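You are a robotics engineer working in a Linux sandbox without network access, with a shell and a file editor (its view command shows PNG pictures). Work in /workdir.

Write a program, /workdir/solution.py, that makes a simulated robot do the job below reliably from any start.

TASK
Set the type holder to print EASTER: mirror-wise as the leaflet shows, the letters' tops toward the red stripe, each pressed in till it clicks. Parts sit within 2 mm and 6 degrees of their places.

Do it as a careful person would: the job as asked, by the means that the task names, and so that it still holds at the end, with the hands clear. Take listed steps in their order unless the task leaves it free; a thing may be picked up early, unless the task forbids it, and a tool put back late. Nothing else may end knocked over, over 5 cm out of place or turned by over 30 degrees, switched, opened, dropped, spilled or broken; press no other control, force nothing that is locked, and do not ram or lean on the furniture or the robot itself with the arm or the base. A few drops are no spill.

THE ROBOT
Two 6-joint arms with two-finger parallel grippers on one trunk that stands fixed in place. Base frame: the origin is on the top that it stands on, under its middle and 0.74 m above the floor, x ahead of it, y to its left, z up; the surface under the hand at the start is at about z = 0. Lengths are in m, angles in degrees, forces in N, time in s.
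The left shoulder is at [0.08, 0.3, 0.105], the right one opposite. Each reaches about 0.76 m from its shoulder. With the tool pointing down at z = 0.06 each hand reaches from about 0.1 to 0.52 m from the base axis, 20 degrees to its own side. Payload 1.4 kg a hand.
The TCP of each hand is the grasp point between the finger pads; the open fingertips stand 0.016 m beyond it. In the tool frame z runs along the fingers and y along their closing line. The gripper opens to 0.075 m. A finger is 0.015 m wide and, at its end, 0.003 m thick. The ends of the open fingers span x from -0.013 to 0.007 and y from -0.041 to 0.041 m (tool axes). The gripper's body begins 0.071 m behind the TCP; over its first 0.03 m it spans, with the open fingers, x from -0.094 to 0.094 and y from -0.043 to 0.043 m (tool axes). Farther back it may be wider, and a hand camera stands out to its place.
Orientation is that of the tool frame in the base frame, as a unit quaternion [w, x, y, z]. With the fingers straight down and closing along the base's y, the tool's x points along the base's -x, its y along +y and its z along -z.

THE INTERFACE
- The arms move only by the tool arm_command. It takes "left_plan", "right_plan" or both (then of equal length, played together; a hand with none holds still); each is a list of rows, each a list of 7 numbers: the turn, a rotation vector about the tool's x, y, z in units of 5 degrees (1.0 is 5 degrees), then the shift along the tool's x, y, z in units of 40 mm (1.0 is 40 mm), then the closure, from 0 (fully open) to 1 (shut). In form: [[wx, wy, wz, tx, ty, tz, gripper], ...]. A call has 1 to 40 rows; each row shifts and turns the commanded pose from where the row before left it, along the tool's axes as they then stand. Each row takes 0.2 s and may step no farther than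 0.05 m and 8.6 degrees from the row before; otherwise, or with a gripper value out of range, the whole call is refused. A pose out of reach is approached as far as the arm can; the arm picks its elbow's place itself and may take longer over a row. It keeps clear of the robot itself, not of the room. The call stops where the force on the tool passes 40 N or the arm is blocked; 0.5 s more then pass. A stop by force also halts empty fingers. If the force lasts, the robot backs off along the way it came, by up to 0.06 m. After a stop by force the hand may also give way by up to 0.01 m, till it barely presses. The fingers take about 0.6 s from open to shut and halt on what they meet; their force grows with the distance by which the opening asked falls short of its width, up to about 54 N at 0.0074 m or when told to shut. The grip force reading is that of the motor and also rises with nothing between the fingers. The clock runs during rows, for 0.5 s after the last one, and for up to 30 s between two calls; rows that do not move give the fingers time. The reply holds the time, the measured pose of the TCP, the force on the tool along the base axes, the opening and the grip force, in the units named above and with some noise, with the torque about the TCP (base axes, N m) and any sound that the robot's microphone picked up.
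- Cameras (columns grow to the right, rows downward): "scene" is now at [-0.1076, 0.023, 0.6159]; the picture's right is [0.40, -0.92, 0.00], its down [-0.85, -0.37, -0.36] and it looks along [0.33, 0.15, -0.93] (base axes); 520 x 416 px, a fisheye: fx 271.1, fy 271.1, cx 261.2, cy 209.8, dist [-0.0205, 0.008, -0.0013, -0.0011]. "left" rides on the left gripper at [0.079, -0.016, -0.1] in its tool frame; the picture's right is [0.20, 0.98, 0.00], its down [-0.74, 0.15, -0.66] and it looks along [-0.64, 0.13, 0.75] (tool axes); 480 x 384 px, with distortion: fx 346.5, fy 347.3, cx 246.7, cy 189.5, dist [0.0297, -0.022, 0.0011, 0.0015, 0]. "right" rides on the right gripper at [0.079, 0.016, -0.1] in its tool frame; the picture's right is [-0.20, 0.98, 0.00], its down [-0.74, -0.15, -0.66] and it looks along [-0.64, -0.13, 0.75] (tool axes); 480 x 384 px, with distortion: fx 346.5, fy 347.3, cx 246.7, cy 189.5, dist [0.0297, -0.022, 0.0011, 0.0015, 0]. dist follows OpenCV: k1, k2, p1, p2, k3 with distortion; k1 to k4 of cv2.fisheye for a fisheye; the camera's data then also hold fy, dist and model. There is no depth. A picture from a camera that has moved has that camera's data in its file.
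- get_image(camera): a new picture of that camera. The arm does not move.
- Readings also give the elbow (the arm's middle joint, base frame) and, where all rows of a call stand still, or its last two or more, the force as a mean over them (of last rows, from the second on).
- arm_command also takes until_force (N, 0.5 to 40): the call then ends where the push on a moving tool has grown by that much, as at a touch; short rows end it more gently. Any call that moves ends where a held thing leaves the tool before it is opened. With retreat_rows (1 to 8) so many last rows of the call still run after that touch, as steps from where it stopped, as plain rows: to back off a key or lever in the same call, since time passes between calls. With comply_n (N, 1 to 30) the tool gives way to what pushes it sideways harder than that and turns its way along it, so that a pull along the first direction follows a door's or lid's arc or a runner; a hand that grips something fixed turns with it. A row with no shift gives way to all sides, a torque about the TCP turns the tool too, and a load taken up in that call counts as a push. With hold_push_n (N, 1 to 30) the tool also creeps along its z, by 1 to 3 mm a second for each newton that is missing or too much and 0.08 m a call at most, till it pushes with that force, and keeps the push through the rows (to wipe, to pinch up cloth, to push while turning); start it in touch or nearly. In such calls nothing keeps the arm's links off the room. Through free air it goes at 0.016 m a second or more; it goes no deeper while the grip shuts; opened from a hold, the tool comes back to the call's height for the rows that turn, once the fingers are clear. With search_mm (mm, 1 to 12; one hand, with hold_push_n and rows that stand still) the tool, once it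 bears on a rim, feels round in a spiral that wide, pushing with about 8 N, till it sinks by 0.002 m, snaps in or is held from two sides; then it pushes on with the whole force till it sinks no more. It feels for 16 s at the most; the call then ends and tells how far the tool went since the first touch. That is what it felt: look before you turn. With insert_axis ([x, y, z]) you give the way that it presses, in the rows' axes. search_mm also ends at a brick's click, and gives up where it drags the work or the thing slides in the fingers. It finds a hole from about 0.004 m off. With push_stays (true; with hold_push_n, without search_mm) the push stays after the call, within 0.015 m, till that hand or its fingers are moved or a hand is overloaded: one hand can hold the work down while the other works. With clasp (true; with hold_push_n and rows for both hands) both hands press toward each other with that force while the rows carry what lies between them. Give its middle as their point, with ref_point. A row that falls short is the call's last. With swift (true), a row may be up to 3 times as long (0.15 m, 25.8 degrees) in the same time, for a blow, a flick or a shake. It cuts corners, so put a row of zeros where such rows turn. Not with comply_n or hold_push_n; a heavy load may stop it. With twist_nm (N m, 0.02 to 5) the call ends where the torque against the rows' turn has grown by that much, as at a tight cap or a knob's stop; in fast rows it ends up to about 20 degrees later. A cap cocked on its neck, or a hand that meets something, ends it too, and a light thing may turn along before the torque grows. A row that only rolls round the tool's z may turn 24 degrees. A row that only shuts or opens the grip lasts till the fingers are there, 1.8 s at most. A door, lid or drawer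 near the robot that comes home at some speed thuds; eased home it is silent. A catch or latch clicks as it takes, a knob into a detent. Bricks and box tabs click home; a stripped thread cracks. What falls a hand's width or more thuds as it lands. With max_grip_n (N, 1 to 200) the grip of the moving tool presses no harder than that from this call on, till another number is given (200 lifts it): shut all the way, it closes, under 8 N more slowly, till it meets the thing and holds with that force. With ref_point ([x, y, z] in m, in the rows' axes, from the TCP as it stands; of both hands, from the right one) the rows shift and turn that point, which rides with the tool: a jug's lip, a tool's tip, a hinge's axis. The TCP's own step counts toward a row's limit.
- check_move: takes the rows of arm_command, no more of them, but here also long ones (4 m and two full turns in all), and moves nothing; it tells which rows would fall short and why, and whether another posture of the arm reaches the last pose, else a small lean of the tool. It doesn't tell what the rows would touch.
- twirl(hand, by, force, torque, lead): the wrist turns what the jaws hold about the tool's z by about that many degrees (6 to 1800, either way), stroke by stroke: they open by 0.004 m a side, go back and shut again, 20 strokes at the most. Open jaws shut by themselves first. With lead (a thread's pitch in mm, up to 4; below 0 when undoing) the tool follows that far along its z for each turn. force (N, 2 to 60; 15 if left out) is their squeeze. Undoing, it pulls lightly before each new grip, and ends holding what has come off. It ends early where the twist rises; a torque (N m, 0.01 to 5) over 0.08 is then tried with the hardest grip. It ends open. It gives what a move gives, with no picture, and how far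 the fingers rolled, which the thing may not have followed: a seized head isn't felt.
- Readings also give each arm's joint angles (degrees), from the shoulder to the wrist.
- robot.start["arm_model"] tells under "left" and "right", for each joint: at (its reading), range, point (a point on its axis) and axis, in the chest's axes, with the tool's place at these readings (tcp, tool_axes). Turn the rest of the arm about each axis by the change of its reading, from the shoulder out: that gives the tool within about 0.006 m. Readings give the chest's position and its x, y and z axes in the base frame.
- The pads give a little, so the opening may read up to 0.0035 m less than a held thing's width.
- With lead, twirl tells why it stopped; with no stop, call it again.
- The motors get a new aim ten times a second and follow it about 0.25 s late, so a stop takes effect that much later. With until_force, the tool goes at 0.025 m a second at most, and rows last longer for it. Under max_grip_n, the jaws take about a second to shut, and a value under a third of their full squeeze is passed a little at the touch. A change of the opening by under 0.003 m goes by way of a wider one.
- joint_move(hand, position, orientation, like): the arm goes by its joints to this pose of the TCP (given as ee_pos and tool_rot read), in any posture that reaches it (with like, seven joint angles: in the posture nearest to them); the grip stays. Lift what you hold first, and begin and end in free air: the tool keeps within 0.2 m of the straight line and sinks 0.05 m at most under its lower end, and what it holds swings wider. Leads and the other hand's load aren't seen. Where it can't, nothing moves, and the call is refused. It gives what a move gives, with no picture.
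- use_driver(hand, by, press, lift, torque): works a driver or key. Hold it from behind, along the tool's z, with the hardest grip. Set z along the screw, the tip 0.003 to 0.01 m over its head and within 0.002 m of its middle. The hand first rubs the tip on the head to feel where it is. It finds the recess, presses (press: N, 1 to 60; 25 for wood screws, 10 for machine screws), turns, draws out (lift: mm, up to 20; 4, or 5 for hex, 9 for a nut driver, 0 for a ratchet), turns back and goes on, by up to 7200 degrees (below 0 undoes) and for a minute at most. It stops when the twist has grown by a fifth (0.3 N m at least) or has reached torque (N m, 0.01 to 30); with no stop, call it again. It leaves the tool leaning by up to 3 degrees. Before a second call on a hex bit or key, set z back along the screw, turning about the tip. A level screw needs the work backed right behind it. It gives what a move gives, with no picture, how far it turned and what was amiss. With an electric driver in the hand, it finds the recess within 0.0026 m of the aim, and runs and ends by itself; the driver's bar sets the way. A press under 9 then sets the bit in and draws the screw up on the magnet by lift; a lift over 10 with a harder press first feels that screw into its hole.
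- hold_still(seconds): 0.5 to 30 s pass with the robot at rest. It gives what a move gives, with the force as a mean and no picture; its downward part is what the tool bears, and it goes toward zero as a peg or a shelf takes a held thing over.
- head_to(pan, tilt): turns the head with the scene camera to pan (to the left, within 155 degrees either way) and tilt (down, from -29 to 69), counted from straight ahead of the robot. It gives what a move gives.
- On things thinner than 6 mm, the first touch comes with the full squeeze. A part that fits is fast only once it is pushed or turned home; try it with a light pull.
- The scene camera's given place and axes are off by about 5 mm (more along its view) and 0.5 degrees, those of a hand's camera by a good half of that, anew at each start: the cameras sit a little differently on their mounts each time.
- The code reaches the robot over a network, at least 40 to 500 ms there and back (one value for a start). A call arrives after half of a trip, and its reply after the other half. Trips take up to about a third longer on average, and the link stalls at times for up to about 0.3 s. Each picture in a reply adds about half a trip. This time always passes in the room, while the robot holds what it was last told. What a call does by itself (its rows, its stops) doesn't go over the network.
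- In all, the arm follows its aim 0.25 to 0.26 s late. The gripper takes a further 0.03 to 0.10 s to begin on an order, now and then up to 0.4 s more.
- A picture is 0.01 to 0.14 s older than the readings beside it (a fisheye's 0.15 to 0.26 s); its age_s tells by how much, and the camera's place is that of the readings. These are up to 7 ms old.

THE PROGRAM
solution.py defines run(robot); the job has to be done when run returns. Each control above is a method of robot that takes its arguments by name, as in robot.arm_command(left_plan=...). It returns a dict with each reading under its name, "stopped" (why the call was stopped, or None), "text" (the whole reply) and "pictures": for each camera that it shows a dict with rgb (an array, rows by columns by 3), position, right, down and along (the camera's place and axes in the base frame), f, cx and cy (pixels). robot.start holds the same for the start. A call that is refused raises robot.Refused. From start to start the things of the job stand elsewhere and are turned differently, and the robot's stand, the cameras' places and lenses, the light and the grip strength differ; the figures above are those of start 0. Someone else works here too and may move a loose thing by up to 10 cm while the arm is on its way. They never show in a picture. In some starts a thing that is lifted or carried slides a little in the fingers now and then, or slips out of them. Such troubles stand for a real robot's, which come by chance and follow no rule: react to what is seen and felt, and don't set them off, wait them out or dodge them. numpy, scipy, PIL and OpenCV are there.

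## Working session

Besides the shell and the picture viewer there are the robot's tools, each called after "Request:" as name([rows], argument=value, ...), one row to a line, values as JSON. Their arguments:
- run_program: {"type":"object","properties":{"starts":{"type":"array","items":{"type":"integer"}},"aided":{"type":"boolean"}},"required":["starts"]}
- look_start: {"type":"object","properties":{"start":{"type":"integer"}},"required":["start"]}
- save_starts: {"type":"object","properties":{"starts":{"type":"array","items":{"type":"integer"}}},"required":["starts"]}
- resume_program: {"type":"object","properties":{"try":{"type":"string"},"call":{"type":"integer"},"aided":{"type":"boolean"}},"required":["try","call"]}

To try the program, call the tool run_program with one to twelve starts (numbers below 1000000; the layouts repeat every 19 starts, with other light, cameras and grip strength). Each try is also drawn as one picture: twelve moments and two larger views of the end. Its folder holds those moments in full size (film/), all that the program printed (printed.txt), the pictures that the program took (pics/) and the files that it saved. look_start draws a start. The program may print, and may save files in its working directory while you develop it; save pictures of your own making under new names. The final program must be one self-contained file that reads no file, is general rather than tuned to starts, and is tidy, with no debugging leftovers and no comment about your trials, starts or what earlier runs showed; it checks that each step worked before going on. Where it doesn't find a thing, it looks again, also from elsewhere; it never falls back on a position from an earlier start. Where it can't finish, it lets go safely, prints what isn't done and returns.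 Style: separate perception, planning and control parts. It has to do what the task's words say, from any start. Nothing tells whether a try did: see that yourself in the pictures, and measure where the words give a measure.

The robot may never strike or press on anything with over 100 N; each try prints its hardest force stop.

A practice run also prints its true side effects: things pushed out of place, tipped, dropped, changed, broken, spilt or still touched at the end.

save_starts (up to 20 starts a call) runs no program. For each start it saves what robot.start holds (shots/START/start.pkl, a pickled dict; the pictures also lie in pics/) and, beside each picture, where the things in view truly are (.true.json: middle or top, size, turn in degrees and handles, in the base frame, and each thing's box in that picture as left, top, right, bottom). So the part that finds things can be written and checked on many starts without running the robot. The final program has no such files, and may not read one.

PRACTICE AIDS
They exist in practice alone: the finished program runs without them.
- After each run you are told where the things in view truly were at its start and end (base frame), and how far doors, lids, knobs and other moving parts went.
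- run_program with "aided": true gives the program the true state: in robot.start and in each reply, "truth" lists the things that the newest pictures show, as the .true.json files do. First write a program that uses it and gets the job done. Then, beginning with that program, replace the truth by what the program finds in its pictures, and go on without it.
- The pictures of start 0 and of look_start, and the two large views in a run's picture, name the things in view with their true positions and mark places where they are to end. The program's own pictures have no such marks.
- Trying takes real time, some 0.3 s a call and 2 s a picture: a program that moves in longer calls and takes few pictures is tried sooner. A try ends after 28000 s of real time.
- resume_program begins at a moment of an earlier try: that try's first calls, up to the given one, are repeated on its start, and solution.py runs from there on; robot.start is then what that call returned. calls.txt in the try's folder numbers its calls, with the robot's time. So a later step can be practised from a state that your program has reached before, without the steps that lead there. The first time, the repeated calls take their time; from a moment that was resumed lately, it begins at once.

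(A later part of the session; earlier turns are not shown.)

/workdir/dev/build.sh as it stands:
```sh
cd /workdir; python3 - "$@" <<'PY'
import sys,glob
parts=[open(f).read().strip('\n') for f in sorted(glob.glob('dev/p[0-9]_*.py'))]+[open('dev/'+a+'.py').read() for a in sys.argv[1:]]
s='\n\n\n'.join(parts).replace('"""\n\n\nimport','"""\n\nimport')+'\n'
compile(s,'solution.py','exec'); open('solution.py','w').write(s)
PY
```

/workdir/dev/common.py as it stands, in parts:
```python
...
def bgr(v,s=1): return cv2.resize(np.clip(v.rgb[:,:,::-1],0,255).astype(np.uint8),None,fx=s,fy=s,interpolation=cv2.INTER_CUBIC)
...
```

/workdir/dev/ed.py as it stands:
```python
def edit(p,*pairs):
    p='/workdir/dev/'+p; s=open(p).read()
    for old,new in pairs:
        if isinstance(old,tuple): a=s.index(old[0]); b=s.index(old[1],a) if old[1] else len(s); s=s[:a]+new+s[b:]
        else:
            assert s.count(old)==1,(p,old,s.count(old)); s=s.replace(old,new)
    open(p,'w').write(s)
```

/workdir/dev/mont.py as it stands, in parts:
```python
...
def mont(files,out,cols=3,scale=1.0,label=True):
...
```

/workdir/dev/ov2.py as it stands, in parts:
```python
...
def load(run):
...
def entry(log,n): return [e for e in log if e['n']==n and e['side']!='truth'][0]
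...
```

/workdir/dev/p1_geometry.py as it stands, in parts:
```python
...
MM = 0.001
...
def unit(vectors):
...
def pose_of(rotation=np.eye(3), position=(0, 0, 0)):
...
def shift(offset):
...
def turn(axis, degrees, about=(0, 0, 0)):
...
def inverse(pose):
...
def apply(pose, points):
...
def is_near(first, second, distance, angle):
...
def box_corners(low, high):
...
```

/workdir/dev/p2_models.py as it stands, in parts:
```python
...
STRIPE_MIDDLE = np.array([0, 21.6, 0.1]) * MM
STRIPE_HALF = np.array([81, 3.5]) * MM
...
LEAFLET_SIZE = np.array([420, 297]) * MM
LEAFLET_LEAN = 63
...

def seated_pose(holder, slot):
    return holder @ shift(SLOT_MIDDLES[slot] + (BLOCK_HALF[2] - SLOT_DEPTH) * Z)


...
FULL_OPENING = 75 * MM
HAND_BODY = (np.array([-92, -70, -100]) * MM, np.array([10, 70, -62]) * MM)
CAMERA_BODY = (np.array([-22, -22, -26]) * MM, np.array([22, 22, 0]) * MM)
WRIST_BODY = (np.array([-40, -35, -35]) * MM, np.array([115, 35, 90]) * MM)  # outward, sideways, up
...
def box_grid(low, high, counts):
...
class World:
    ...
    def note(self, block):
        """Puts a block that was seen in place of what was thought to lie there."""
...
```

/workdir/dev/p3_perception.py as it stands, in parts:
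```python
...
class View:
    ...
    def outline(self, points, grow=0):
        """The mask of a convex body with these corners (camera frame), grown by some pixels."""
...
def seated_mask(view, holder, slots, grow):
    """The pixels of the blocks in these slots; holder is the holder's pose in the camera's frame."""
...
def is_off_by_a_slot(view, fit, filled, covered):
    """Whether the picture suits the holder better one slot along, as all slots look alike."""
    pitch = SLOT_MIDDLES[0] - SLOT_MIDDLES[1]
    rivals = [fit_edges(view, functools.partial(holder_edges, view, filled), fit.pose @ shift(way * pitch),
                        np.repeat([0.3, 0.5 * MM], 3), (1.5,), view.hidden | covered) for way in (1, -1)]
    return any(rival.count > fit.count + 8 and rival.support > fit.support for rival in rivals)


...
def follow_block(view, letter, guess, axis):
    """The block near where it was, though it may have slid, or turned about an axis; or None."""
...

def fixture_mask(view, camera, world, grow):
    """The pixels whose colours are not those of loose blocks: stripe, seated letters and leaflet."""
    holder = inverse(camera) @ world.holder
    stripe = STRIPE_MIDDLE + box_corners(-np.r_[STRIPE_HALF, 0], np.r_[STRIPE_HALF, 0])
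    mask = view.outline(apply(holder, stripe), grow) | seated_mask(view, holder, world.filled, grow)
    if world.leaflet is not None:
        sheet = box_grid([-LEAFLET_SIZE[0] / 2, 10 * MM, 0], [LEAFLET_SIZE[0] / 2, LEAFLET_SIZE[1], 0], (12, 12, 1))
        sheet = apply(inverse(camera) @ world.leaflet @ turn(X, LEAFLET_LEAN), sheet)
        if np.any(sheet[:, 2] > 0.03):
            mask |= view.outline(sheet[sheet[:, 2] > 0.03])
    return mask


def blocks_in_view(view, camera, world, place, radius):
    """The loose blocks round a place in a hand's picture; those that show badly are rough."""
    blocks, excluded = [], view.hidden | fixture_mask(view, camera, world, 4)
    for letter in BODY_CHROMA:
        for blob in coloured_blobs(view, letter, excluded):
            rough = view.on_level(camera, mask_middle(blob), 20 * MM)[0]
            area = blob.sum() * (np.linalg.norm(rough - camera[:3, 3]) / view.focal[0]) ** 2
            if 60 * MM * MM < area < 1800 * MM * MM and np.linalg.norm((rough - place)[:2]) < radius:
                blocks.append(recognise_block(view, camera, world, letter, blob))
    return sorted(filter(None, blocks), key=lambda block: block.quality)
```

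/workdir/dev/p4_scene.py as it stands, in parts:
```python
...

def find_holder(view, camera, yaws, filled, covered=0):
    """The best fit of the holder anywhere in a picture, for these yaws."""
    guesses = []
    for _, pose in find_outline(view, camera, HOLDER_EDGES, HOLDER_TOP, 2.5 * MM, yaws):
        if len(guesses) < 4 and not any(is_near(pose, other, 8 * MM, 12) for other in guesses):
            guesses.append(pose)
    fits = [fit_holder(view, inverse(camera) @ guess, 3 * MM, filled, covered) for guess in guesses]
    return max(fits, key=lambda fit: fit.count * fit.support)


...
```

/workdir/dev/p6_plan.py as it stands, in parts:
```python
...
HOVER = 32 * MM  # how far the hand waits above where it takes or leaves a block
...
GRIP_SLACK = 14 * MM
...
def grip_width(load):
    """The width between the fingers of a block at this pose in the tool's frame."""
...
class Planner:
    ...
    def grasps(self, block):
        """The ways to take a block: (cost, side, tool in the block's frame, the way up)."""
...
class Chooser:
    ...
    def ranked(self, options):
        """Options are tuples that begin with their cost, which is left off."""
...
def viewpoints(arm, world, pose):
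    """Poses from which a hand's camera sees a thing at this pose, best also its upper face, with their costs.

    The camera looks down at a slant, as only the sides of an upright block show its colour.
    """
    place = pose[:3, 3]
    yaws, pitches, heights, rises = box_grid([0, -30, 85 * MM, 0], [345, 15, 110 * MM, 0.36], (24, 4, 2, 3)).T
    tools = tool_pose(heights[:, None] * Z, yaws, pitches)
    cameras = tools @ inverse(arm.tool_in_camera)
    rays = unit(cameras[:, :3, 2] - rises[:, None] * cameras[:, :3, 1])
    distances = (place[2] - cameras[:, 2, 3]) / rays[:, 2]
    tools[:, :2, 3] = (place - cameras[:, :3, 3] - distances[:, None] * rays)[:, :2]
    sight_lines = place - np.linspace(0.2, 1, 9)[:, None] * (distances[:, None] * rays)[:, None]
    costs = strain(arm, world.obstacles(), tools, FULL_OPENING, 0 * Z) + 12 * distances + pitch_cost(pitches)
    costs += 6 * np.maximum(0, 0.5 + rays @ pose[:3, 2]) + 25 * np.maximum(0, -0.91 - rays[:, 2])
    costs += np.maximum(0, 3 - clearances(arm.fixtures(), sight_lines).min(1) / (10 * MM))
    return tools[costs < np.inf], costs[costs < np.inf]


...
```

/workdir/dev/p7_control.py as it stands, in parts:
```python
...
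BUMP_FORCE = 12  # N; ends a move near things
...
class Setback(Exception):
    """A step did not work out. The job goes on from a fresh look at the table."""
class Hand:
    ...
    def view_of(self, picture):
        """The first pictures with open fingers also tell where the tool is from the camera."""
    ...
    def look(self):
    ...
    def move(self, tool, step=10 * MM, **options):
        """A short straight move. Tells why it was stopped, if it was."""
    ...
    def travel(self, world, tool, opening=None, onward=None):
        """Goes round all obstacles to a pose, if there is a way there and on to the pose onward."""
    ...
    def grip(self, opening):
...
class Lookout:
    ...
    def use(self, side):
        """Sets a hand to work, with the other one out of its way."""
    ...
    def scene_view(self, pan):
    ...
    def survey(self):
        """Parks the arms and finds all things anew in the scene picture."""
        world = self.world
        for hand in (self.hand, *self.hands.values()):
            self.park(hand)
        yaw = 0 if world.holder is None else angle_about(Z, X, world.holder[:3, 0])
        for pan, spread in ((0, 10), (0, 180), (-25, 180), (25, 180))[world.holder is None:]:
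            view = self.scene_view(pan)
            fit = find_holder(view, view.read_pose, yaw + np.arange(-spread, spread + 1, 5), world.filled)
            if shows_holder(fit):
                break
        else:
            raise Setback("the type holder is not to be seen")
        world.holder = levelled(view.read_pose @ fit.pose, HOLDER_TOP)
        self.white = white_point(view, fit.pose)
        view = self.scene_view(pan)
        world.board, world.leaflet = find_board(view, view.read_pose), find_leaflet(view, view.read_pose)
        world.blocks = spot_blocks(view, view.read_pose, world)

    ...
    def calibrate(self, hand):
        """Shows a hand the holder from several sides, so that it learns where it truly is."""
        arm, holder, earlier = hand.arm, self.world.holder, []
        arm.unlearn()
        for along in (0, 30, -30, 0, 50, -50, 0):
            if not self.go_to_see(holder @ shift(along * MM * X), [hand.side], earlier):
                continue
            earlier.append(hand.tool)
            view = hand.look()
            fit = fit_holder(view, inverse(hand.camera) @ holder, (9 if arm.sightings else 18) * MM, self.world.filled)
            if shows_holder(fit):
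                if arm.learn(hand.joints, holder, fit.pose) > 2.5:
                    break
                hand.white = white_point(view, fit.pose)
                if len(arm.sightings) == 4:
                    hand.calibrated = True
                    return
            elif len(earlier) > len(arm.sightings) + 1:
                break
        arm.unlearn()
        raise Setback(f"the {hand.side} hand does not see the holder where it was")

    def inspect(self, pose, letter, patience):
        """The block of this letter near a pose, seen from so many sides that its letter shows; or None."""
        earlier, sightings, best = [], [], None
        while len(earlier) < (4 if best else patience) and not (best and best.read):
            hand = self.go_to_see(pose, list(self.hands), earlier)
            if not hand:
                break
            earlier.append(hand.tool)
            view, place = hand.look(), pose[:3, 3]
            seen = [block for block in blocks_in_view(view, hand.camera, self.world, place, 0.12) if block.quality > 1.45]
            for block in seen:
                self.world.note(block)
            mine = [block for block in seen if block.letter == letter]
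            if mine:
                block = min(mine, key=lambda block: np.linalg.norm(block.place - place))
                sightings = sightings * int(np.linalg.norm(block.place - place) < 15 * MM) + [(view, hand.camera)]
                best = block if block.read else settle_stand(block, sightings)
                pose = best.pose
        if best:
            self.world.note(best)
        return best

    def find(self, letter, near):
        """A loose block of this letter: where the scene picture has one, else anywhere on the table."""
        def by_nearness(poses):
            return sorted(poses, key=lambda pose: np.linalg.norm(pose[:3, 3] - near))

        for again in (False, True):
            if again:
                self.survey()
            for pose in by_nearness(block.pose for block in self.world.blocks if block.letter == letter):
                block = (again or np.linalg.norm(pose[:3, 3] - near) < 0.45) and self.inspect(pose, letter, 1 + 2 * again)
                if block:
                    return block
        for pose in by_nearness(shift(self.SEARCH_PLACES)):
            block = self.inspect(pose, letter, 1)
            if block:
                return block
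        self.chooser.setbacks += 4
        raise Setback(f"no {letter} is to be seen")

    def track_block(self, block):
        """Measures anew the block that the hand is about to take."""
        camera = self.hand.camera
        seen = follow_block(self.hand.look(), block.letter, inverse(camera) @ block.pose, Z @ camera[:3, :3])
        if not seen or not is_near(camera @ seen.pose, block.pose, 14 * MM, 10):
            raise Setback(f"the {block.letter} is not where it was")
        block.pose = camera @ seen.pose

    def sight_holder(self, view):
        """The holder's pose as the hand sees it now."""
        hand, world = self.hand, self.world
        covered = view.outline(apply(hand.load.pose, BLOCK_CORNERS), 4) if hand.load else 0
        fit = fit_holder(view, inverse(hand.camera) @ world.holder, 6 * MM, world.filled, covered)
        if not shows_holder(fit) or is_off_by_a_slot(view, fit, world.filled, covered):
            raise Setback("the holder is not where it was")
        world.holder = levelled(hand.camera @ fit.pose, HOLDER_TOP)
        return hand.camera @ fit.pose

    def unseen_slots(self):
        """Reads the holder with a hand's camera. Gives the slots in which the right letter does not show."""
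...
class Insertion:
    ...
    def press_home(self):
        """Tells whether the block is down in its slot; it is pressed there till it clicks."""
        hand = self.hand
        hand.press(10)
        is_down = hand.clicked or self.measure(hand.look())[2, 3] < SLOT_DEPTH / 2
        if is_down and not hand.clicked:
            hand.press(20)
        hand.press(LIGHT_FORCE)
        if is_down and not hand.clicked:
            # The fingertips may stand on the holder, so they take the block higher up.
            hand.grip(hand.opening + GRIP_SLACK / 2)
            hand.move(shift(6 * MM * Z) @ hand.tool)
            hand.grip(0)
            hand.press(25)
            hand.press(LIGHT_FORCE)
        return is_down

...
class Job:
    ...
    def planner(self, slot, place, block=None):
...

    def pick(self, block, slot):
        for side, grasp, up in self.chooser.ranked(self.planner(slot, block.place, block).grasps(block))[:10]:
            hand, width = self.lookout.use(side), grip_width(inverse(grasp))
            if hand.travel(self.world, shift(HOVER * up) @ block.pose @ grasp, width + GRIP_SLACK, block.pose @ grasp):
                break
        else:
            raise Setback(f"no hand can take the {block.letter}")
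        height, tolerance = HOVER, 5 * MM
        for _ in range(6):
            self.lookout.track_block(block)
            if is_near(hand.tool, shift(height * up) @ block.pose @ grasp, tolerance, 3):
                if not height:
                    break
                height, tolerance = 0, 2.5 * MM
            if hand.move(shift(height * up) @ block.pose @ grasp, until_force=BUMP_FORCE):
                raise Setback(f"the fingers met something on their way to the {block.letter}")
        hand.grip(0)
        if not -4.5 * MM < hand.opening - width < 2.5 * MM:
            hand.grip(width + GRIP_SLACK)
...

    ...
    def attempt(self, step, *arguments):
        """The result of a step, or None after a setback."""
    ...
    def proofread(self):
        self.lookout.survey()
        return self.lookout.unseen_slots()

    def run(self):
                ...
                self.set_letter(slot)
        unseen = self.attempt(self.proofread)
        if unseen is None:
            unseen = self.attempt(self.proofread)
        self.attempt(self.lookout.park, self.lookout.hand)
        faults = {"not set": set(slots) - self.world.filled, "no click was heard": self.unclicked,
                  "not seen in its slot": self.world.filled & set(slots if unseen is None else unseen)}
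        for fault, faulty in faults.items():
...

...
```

View /workdir/view/m.png

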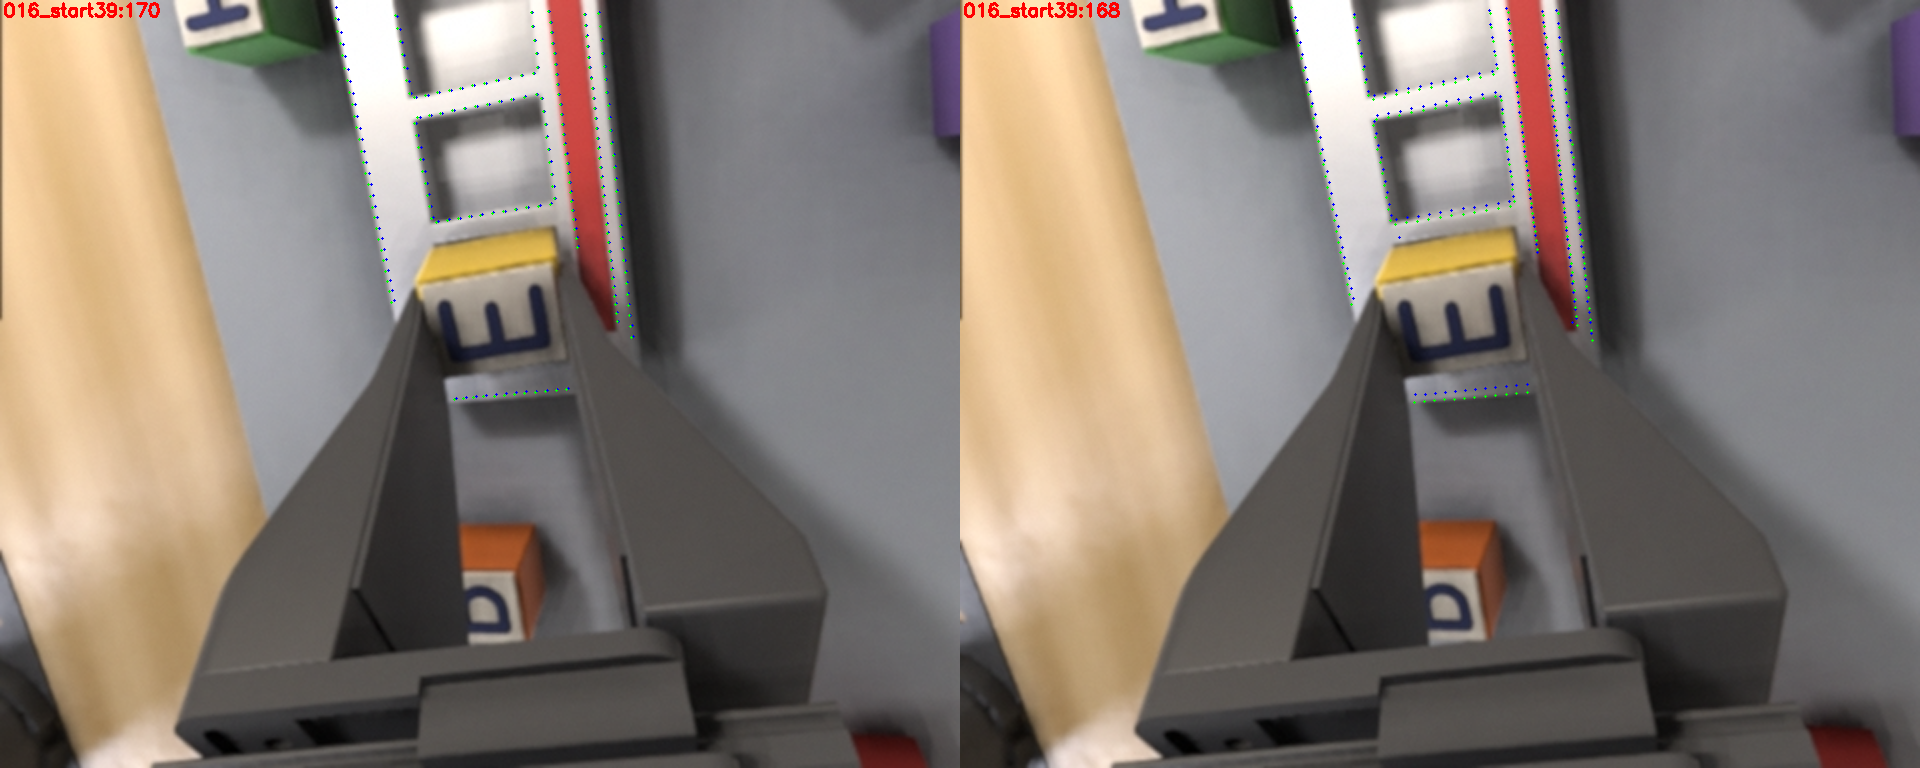

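```bash
cd /workdir/dev; cp -r /workdir/dev /tmp/dev_016; python3 - <<'E'
from ed import edit
edit('p2_models.py',
('HAND_BODY = (np.array([-92, -70, -100]) * MM, np.array([10, 70, -62]) * MM)\nCAMERA_BODY = (np.array([-22, -22, -26]) * MM, np.array([22, 22, 0]) * MM)',
 'HAND_BODY = (np.array([-90, -46, -100]) * MM, np.array([12, 46, -62]) * MM)\nCAMERA_BODY = (np.array([-14, -14, -18]) * MM, np.array([14, 14, 2]) * MM)'),
('def seated_pose(holder, slot):','''def rested(pose):
    """A block's pose set flat on its lowest face, unless the block clearly leans."""
    tilt = np.cross(unit(pose[:3, :3] @ np.round(pose[2, :3])), Z)
    angle = np.degrees(np.arcsin(np.linalg.norm(tilt)))
    return turn(unit(tilt), angle, pose[:3, 3]) @ pose if angle < 7 else pose


def seated_pose(holder, slot):'''))
edit('p3_perception.py',
('rival.count > fit.count + 8 and rival.support > fit.support for','rival.count > fit.count + 8 and rival.support > fit.support + 0.05 for'),
(('def fixture_mask','def blocks_in_view'),'''def leaflet_mask(view, camera, world):
    """The pixels of the leaflet, whose print looks like the holder and the blocks."""
    if world.leaflet is not None:
        sheet = box_grid([-LEAFLET_SIZE[0] / 2, 10 * MM, 0], [LEAFLET_SIZE[0] / 2, LEAFLET_SIZE[1], 0], (12, 12, 1))
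        sheet = apply(inverse(camera) @ world.leaflet @ turn(X, LEAFLET_LEAN), sheet)
        if np.any(sheet[:, 2] > 0.03):
            return view.outline(sheet[sheet[:, 2] > 0.03])
    return np.zeros_like(view.hidden)


def fixture_mask(view, camera, world, grow):
    """The pixels whose colours are not those of loose blocks: stripe, seated letters and leaflet."""
    holder = inverse(camera) @ world.holder
    stripe = STRIPE_MIDDLE + box_corners(-np.r_[STRIPE_HALF, 0], np.r_[STRIPE_HALF, 0])
    return (view.outline(apply(holder, stripe), grow) | seated_mask(view, holder, world.filled, grow)
            | leaflet_mask(view, camera, world))


'''))
edit('p4_scene.py',('yaws, filled, covered=0):','yaws, filled):'),('3 * MM, filled, covered)','3 * MM, filled)'))
edit('p7_control.py',
('''            view = self.scene_view(pan)
            fit = find_holder''','''            view = self.scene_view(pan)
            view.hidden |= leaflet_mask(view, view.read_pose, world)
            fit = find_holder'''),
('fit.pose) > 2.5:','fit.pose) > 4:'),
('''                sightings = sightings * int(np.linalg.norm(block.place - place) < 15 * MM) + [(view, hand.camera)]
''','''                if np.linalg.norm(block.place - place) > 15 * MM:
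                    sightings.clear()
                sightings.append((view, hand.camera))
'''),
('''        if best:
            self.world.note(best)
''','''        if best:
            best.pose = rested(best.pose)
            self.world.note(best)
'''),
('''                block = (again or np.linalg.norm(pose[:3, 3] - near) < 0.45) and self.inspect(pose, letter, 1 + 2 * again)
                if block:
                    return block
''','''                if again or np.linalg.norm(pose[:3, 3] - near) < 0.45:
                    block = self.inspect(pose, letter, 3 if again else 2)
                    if block:
                        return block
'''),
(('    def track_block','    def sight_holder'),'''    def track_block(self, block, may_turn=False):
        """Measures anew the block that the hand is about to take; tells whether it showed.

        A view of a plain face, or one from between the fingers, tells too little of how it is turned.
        """
        camera = self.hand.camera
        seen = follow_block(self.hand.look(), block.letter, inverse(camera) @ block.pose, Z @ camera[:3, :3])
        if not seen:
            return False
        pose = camera @ seen.pose
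        if may_turn and seen.read:
            block.pose = rested(pose)
        elif is_near(pose, block.pose, 22 * MM, 15):
            block.pose = pose_of(block.pose[:3, :3], pose[:3, 3])
        else:
            return False
        return True

'''),
(('    def pick(','        hand.grip(0)\n        if not -4.5'),'''    def hover_over(self, block, slot):
        """Brings a hand over a block. Gives the tool's pose in the block's frame and the way up."""
        for side, grasp, up in self.chooser.ranked(self.planner(slot, block.place, block).grasps(block))[:24]:
            opening, tool = grip_width(inverse(grasp)) + GRIP_SLACK, block.pose @ grasp
            if self.lookout.use(side).travel(self.world, shift(HOVER * up) @ tool, opening, onward=tool):
                return grasp, up
        raise Setback(f"no hand can take the {block.letter}")

    def approach(self, block, slot):
        """As hover_over, and once more if the block looks different from there."""
        for _ in range(2):
            grasp, up = self.hover_over(block, slot)
            expected = block.pose
            if not self.lookout.track_block(block, may_turn=True):
                break
            if is_near(block.pose, expected, 14 * MM, 8):
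                return grasp, up
        raise Setback(f"the {block.letter} is not where it was")

    def pick(self, block, slot):
        grasp, up = self.approach(block, slot)
        hand, width = self.lookout.hand, grip_width(inverse(grasp))
        for height, tolerance in ((HOVER, 5 * MM), (0, 2.5 * MM)):
            for _ in range(3):
                tool = shift(height * up) @ block.pose @ grasp
                if is_near(hand.tool, tool, tolerance, 3):
                    break
                if hand.move(tool, until_force=BUMP_FORCE):
                    raise Setback(f"the fingers met something on their way to the {block.letter}")
                if not self.lookout.track_block(block) and height:
                    raise Setback(f"the {block.letter} is not where it was")
'''),
('''        self.lookout.survey()
        return self.lookout.unseen_slots()
''','''        """The slots in which the right letter was not seen."""
        unseen = self.attempt(self.lookout.unseen_slots)
        if unseen is None:
            self.attempt(self.lookout.survey)
            unseen = self.attempt(self.lookout.unseen_slots)
        return self.world.filled if unseen is None else unseen
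'''),
('''        unseen = self.attempt(self.proofread)
        if unseen is None:
            unseen = self.attempt(self.proofread)
''','''        unseen = self.proofread()
'''),
('self.world.filled & set(slots if unseen is None else unseen)}','self.world.filled & unseen}'),
)
E
cd ..; sh dev/build.sh; cd dev; cat common.py | head -30; cat t19.py; cat t14.py; python3 - <<'E'
from ov2 import *
ims=[]
for run,n in (('016_start39',170),('016_start42',63),('016_start42',301),('016_start86',266),('016_start86',271),('016_start86',278)):
    st,log=load(run); e=entry(log,n); v=view_of(e); I=bgr(v,1); I[v.hidden>0]=(I[v.hidden>0]*0.6+np.array([0,0,90])).astype(np.uint8); ims.append(I)
mont(ims,'/workdir/view/m.png',3)
E
```

```text
import sys,pickle,glob,time,json,os
sys.path.insert(0,'/workdir/dev')
for f in sorted(glob.glob('/workdir/dev/p[0-9]_*.py')): exec(compile(open(f).read(),f,'exec'),globals())
from mont import mont
np.set_printoptions(precision=2, suppress=True, linewidth=200)
def toolpose(r,h):
    w=r[h+'_tool_rot']; return pose_of(Rotation.from_quat([*w[1:],w[0]]).as_matrix(),r[h+'_ee_pos'])
def truth_of(start):
    return json.load(open(f'/workdir/shots/{start%19}/pics/000_scene.true.json'))['things']
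def true_holder(start):
    t=[t for t in truth_of(start) if t['name']=='type holder'][0]
    return shift([*t['centre'][:2],0.028])@turn(Z,t['yaw'])
def draw(v,pts,I,s=1,col=(0,255,0),r=1):
    for p in v.project(pts): cv2.circle(I,(int(round((p[0]+.5)*s-.5)),int(round((p[1]+.5)*s-.5))),r,col,-1)
def bgr(v,s=1): return cv2.resize(np.clip(v.rgb[:,:,::-1],0,255).astype(np.uint8),None,fx=s,fy=s,interpolation=cv2.INTER_CUBIC)
def tw(T): return pose_twist(T)*[57.3,57.3,57.3,1e3,1e3,1e3]
from ov2 import *
import t14
arms,w=t14.setup(10)
st,log=load('014_start29')
for side in arms: print(side, arms[side].kinematics.limits.tolist(), arms[side].kinematics.points[0])
for place,yaw in (((0.142,-0.309),142),((0.1455,-0.3134),142)):
  b=Block('T',shift([*place,0.0135])@turn(Z,yaw),True,True)
  w.blocks=[x for x in w.blocks if x.letter!='T']
  for side,arm in arms.items():
    for q in range(4):
      for pitch in (-60,-45,-30,-15,0,15,22,30,37,45,55):
        tool=b.pose@turn(Z,90*q)@tool_pose(np.zeros(3),0,pitch)@shift(-FINGER_TIP*Z)
        j=arm.joints(tool); m=arm.kinematics.margin(j); m2=arm.margin(shift(HOVER*Z)@tool)
        if min(m,m2)>-6:
            g=clearances(w.obstacles()+arm.fixtures(),arm.points(j,0.042))/MM
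            print(side,t14.desc(tool),j.round(),'m %.1f %.1f'%(m,m2),np.sort(g)[:3].round(1),np.argsort(g)[:3]-len(g))
  print()
from common import *
def setup(s):
    st=pickle.load(open(f'shots/{s}/start.pkl','rb'))
    arms={}
    for h in ('right','left'):
        arms[h]=Arm(Kinematics(st['arm_model'][h],shift(st['chest position'])),inverse(toolpose(st,h))@View(st['pictures'][h]).read_pose)
    T=truth_of(s); H=true_holder(s)
    L=[x for x in T if 'stamp' in x['name']][0]; L=shift([*L['centre'][:2],0])@turn(Z,L['yaw'])@shift([0,-0.0965,0])
    w=World(H,shift([H[0,3]+.025,H[1,3],.006])@turn(Z,-90),L)
    for f in ('scene','left','right'):
        for t in json.load(open(f'shots/{s}/pics/000_{f}.true.json'))['things']:
            if t['name'].endswith('block') and not any(np.linalg.norm(b.place-t['centre'])<.005 for b in w.blocks):
                P=shift(t['centre'])@turn(Z,t['yaw'])
                if t['tilt']>45: P=P@RESTING[1]
                w.blocks.append(Block(t['name'][7].upper(),P,True,True))
    return arms,w
def desc(T):
    yaw=angle_about(Z,Y,T[:3,1]); return '(%.2f,%.2f y%d p%d)'%(T[0,3],T[1,3],round(yaw),round(angle_about(T[:3,1],-Z,T[:3,2])))
if __name__=='__main__':
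  for s in map(int,sys.argv[1:]):
    arms,w=setup(s); t0=time.time(); n=0
    print('start',s)
    for slot,l in enumerate(WORD):
        c=[b for b in w.blocks if b.letter==l]
        if not c: print('  ',l,'unseen'); w.filled.add(slot); continue
        b=min(c,key=lambda b:b.place[1]); out=[]
        for i in range(6):
            p=Planner(w,arms,l,slot,b.place,b); g=Chooser().ranked(p.grasps(b)); n+=1
            if not g: out.append('NO GRASP '+str(b.place)); w.blocks.remove(b); break
            side,G,up=g[0]; w.blocks.remove(b)
            P,seat=Chooser().ranked(p.destinations(side,inverse(G)))[0]
            r=next(plan_routes(arms[side],w,arms[side].joints(shift(HOVER*up)@b.pose@G),arms[side].joints(shift(HOVER*Z)@P@G),0.028,inverse(G)),None)
            out.append(side[0]+desc(b.pose@G)+'>'+('SEAT' if seat else '')+desc(P@G)+(' NOROUTE' if r is None else ''))
            if seat: break
            yaw=angle_about(Z,Y,(P@G)[:3,1]); P=shift(P[:3,3])@turn(Z,yaw)@STANDS[stand_index(turn(Z,-yaw)@P)]; P[2,3]=w.floor_height(P[:3,3])+half_height(P)
            b=Block(l,P,True,True); w.blocks.append(b)
        w.filled.add(slot); print('  ',l,' '.join(out))
    print('  ',n,'picks %.1fs'%(time.time()-t0))
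```

View /workdir/view/m.png

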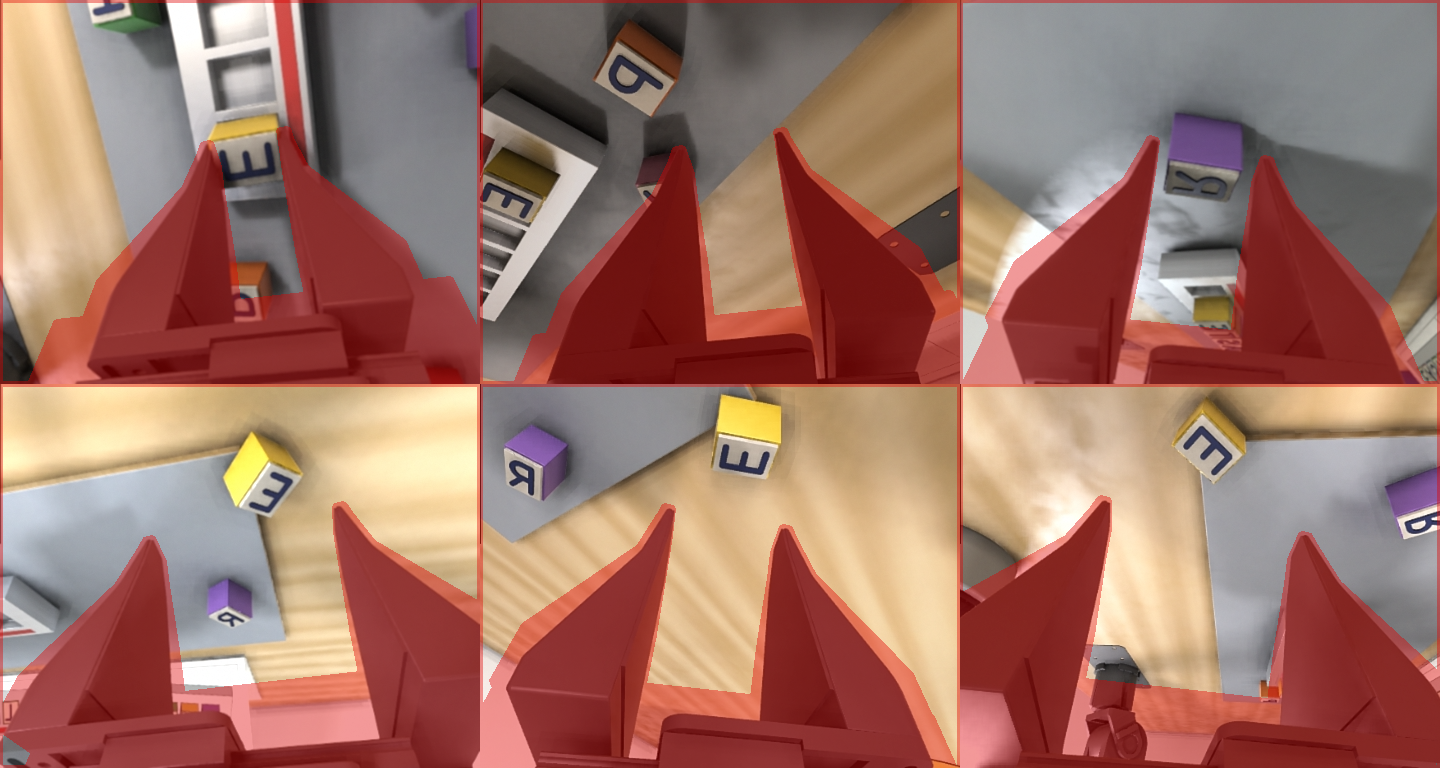

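```bash
cd /workdir/dev; python3 - <<'E'
from ed import edit
edit('p6_plan.py',('110 * MM, 0.36]','110 * MM, 0.29]'))
E
cd ..; python3 dev/t14.py 10 0 15 17 2>&1 | cut -c1-250; sh dev/build.sh dbg
```

```text
start 10
   E r(0.35,0.02 y137 p0)>SEAT(0.32,-0.24 y0 p0)
   A r(0.25,-0.09 y54 p-7)>SEAT(0.32,-0.21 y-90 p-7)
   S r(0.39,-0.06 y-43 p0)>SEAT(0.32,-0.18 y90 p0)
   T r(0.15,-0.31 y-38 p22)>SEAT(0.32,-0.15 y90 p22)
   E l(0.22,0.11 y43 p-23)>SEAT(0.32,-0.12 y-90 p-23)
   R r(0.35,0.07 y-59 p0)>SEAT(0.32,-0.10 y90 p0)
   6 picks 16.0s
start 0
   E r(0.08,0.04 y-6 p0)>SEAT(0.27,-0.09 y0 p0)
   A r(0.19,0.09 y42 p0)>SEAT(0.27,-0.06 y90 p0)
   S r(0.18,-0.11 y38 p0)>SEAT(0.27,-0.03 y90 p0)
   T r(0.38,-0.14 y75 p0)>(0.34,-0.08 y-60 p0) r(0.34,-0.08 y120 p0)>SEAT(0.27,-0.01 y90 p0)
   E l(0.20,0.23 y-18 p7)>SEAT(0.27,0.02 y-90 p7)
   R l(0.29,0.16 y-53 p-15)>SEAT(0.27,0.05 y-90 p-15)
   7 picks 8.6s
start 15
   E r(0.08,-0.15 y-26 p0)>SEAT(0.27,-0.24 y-90 p0)
   A unseen
   S r(0.18,-0.17 y68 p0)>SEAT(0.27,-0.18 y90 p0)
   T r(0.34,-0.20 y-19 p0)>(0.34,-0.20 y105 p0) r(0.34,-0.20 y-75 p0)>SEAT(0.27,-0.16 y90 p0)
   E l(0.39,0.15 y54 p0)>(0.34,0.04 y45 p0) r(0.34,0.04 y-45 p0)>SEAT(0.27,-0.13 y90 p0)
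   R r(0.39,-0.13 y-10 p-7)>SEAT(0.27,-0.10 y90 p-7)
   7 picks 12.0s
start 17
   E r(0.35,-0.07 y96 p7)>SEAT(0.21,-0.19 y-90 p7)
   A r(0.35,-0.24 y-32 p-15)>SEAT(0.21,-0.16 y90 p-15)
   S r(0.10,-0.04 y164 p-23)>(0.18,0.04 y135 p-15) l(0.17,0.05 y-45 p-45)>(0.19,0.04 y15 p30) r(0.18,0.04 y15 p0)>SEAT(0.21,-0.13 y90 p0)
   T r(0.28,-0.12 y31 p0)>(0.30,-0.12 y-75 p0) r(0.30,-0.12 y105 p0)>SEAT(0.21,-0.11 y90 p0)
   E r(0.11,0.06 y64 p0)>SEAT(0.21,-0.08 y90 p0)
   R r(0.12,0.01 y119 p0)>(0.18,0.04 y165 p0) r(0.18,0.04 y-15 p0)>SEAT(0.21,-0.05 y90 p0)
   10 picks 14.9s
```

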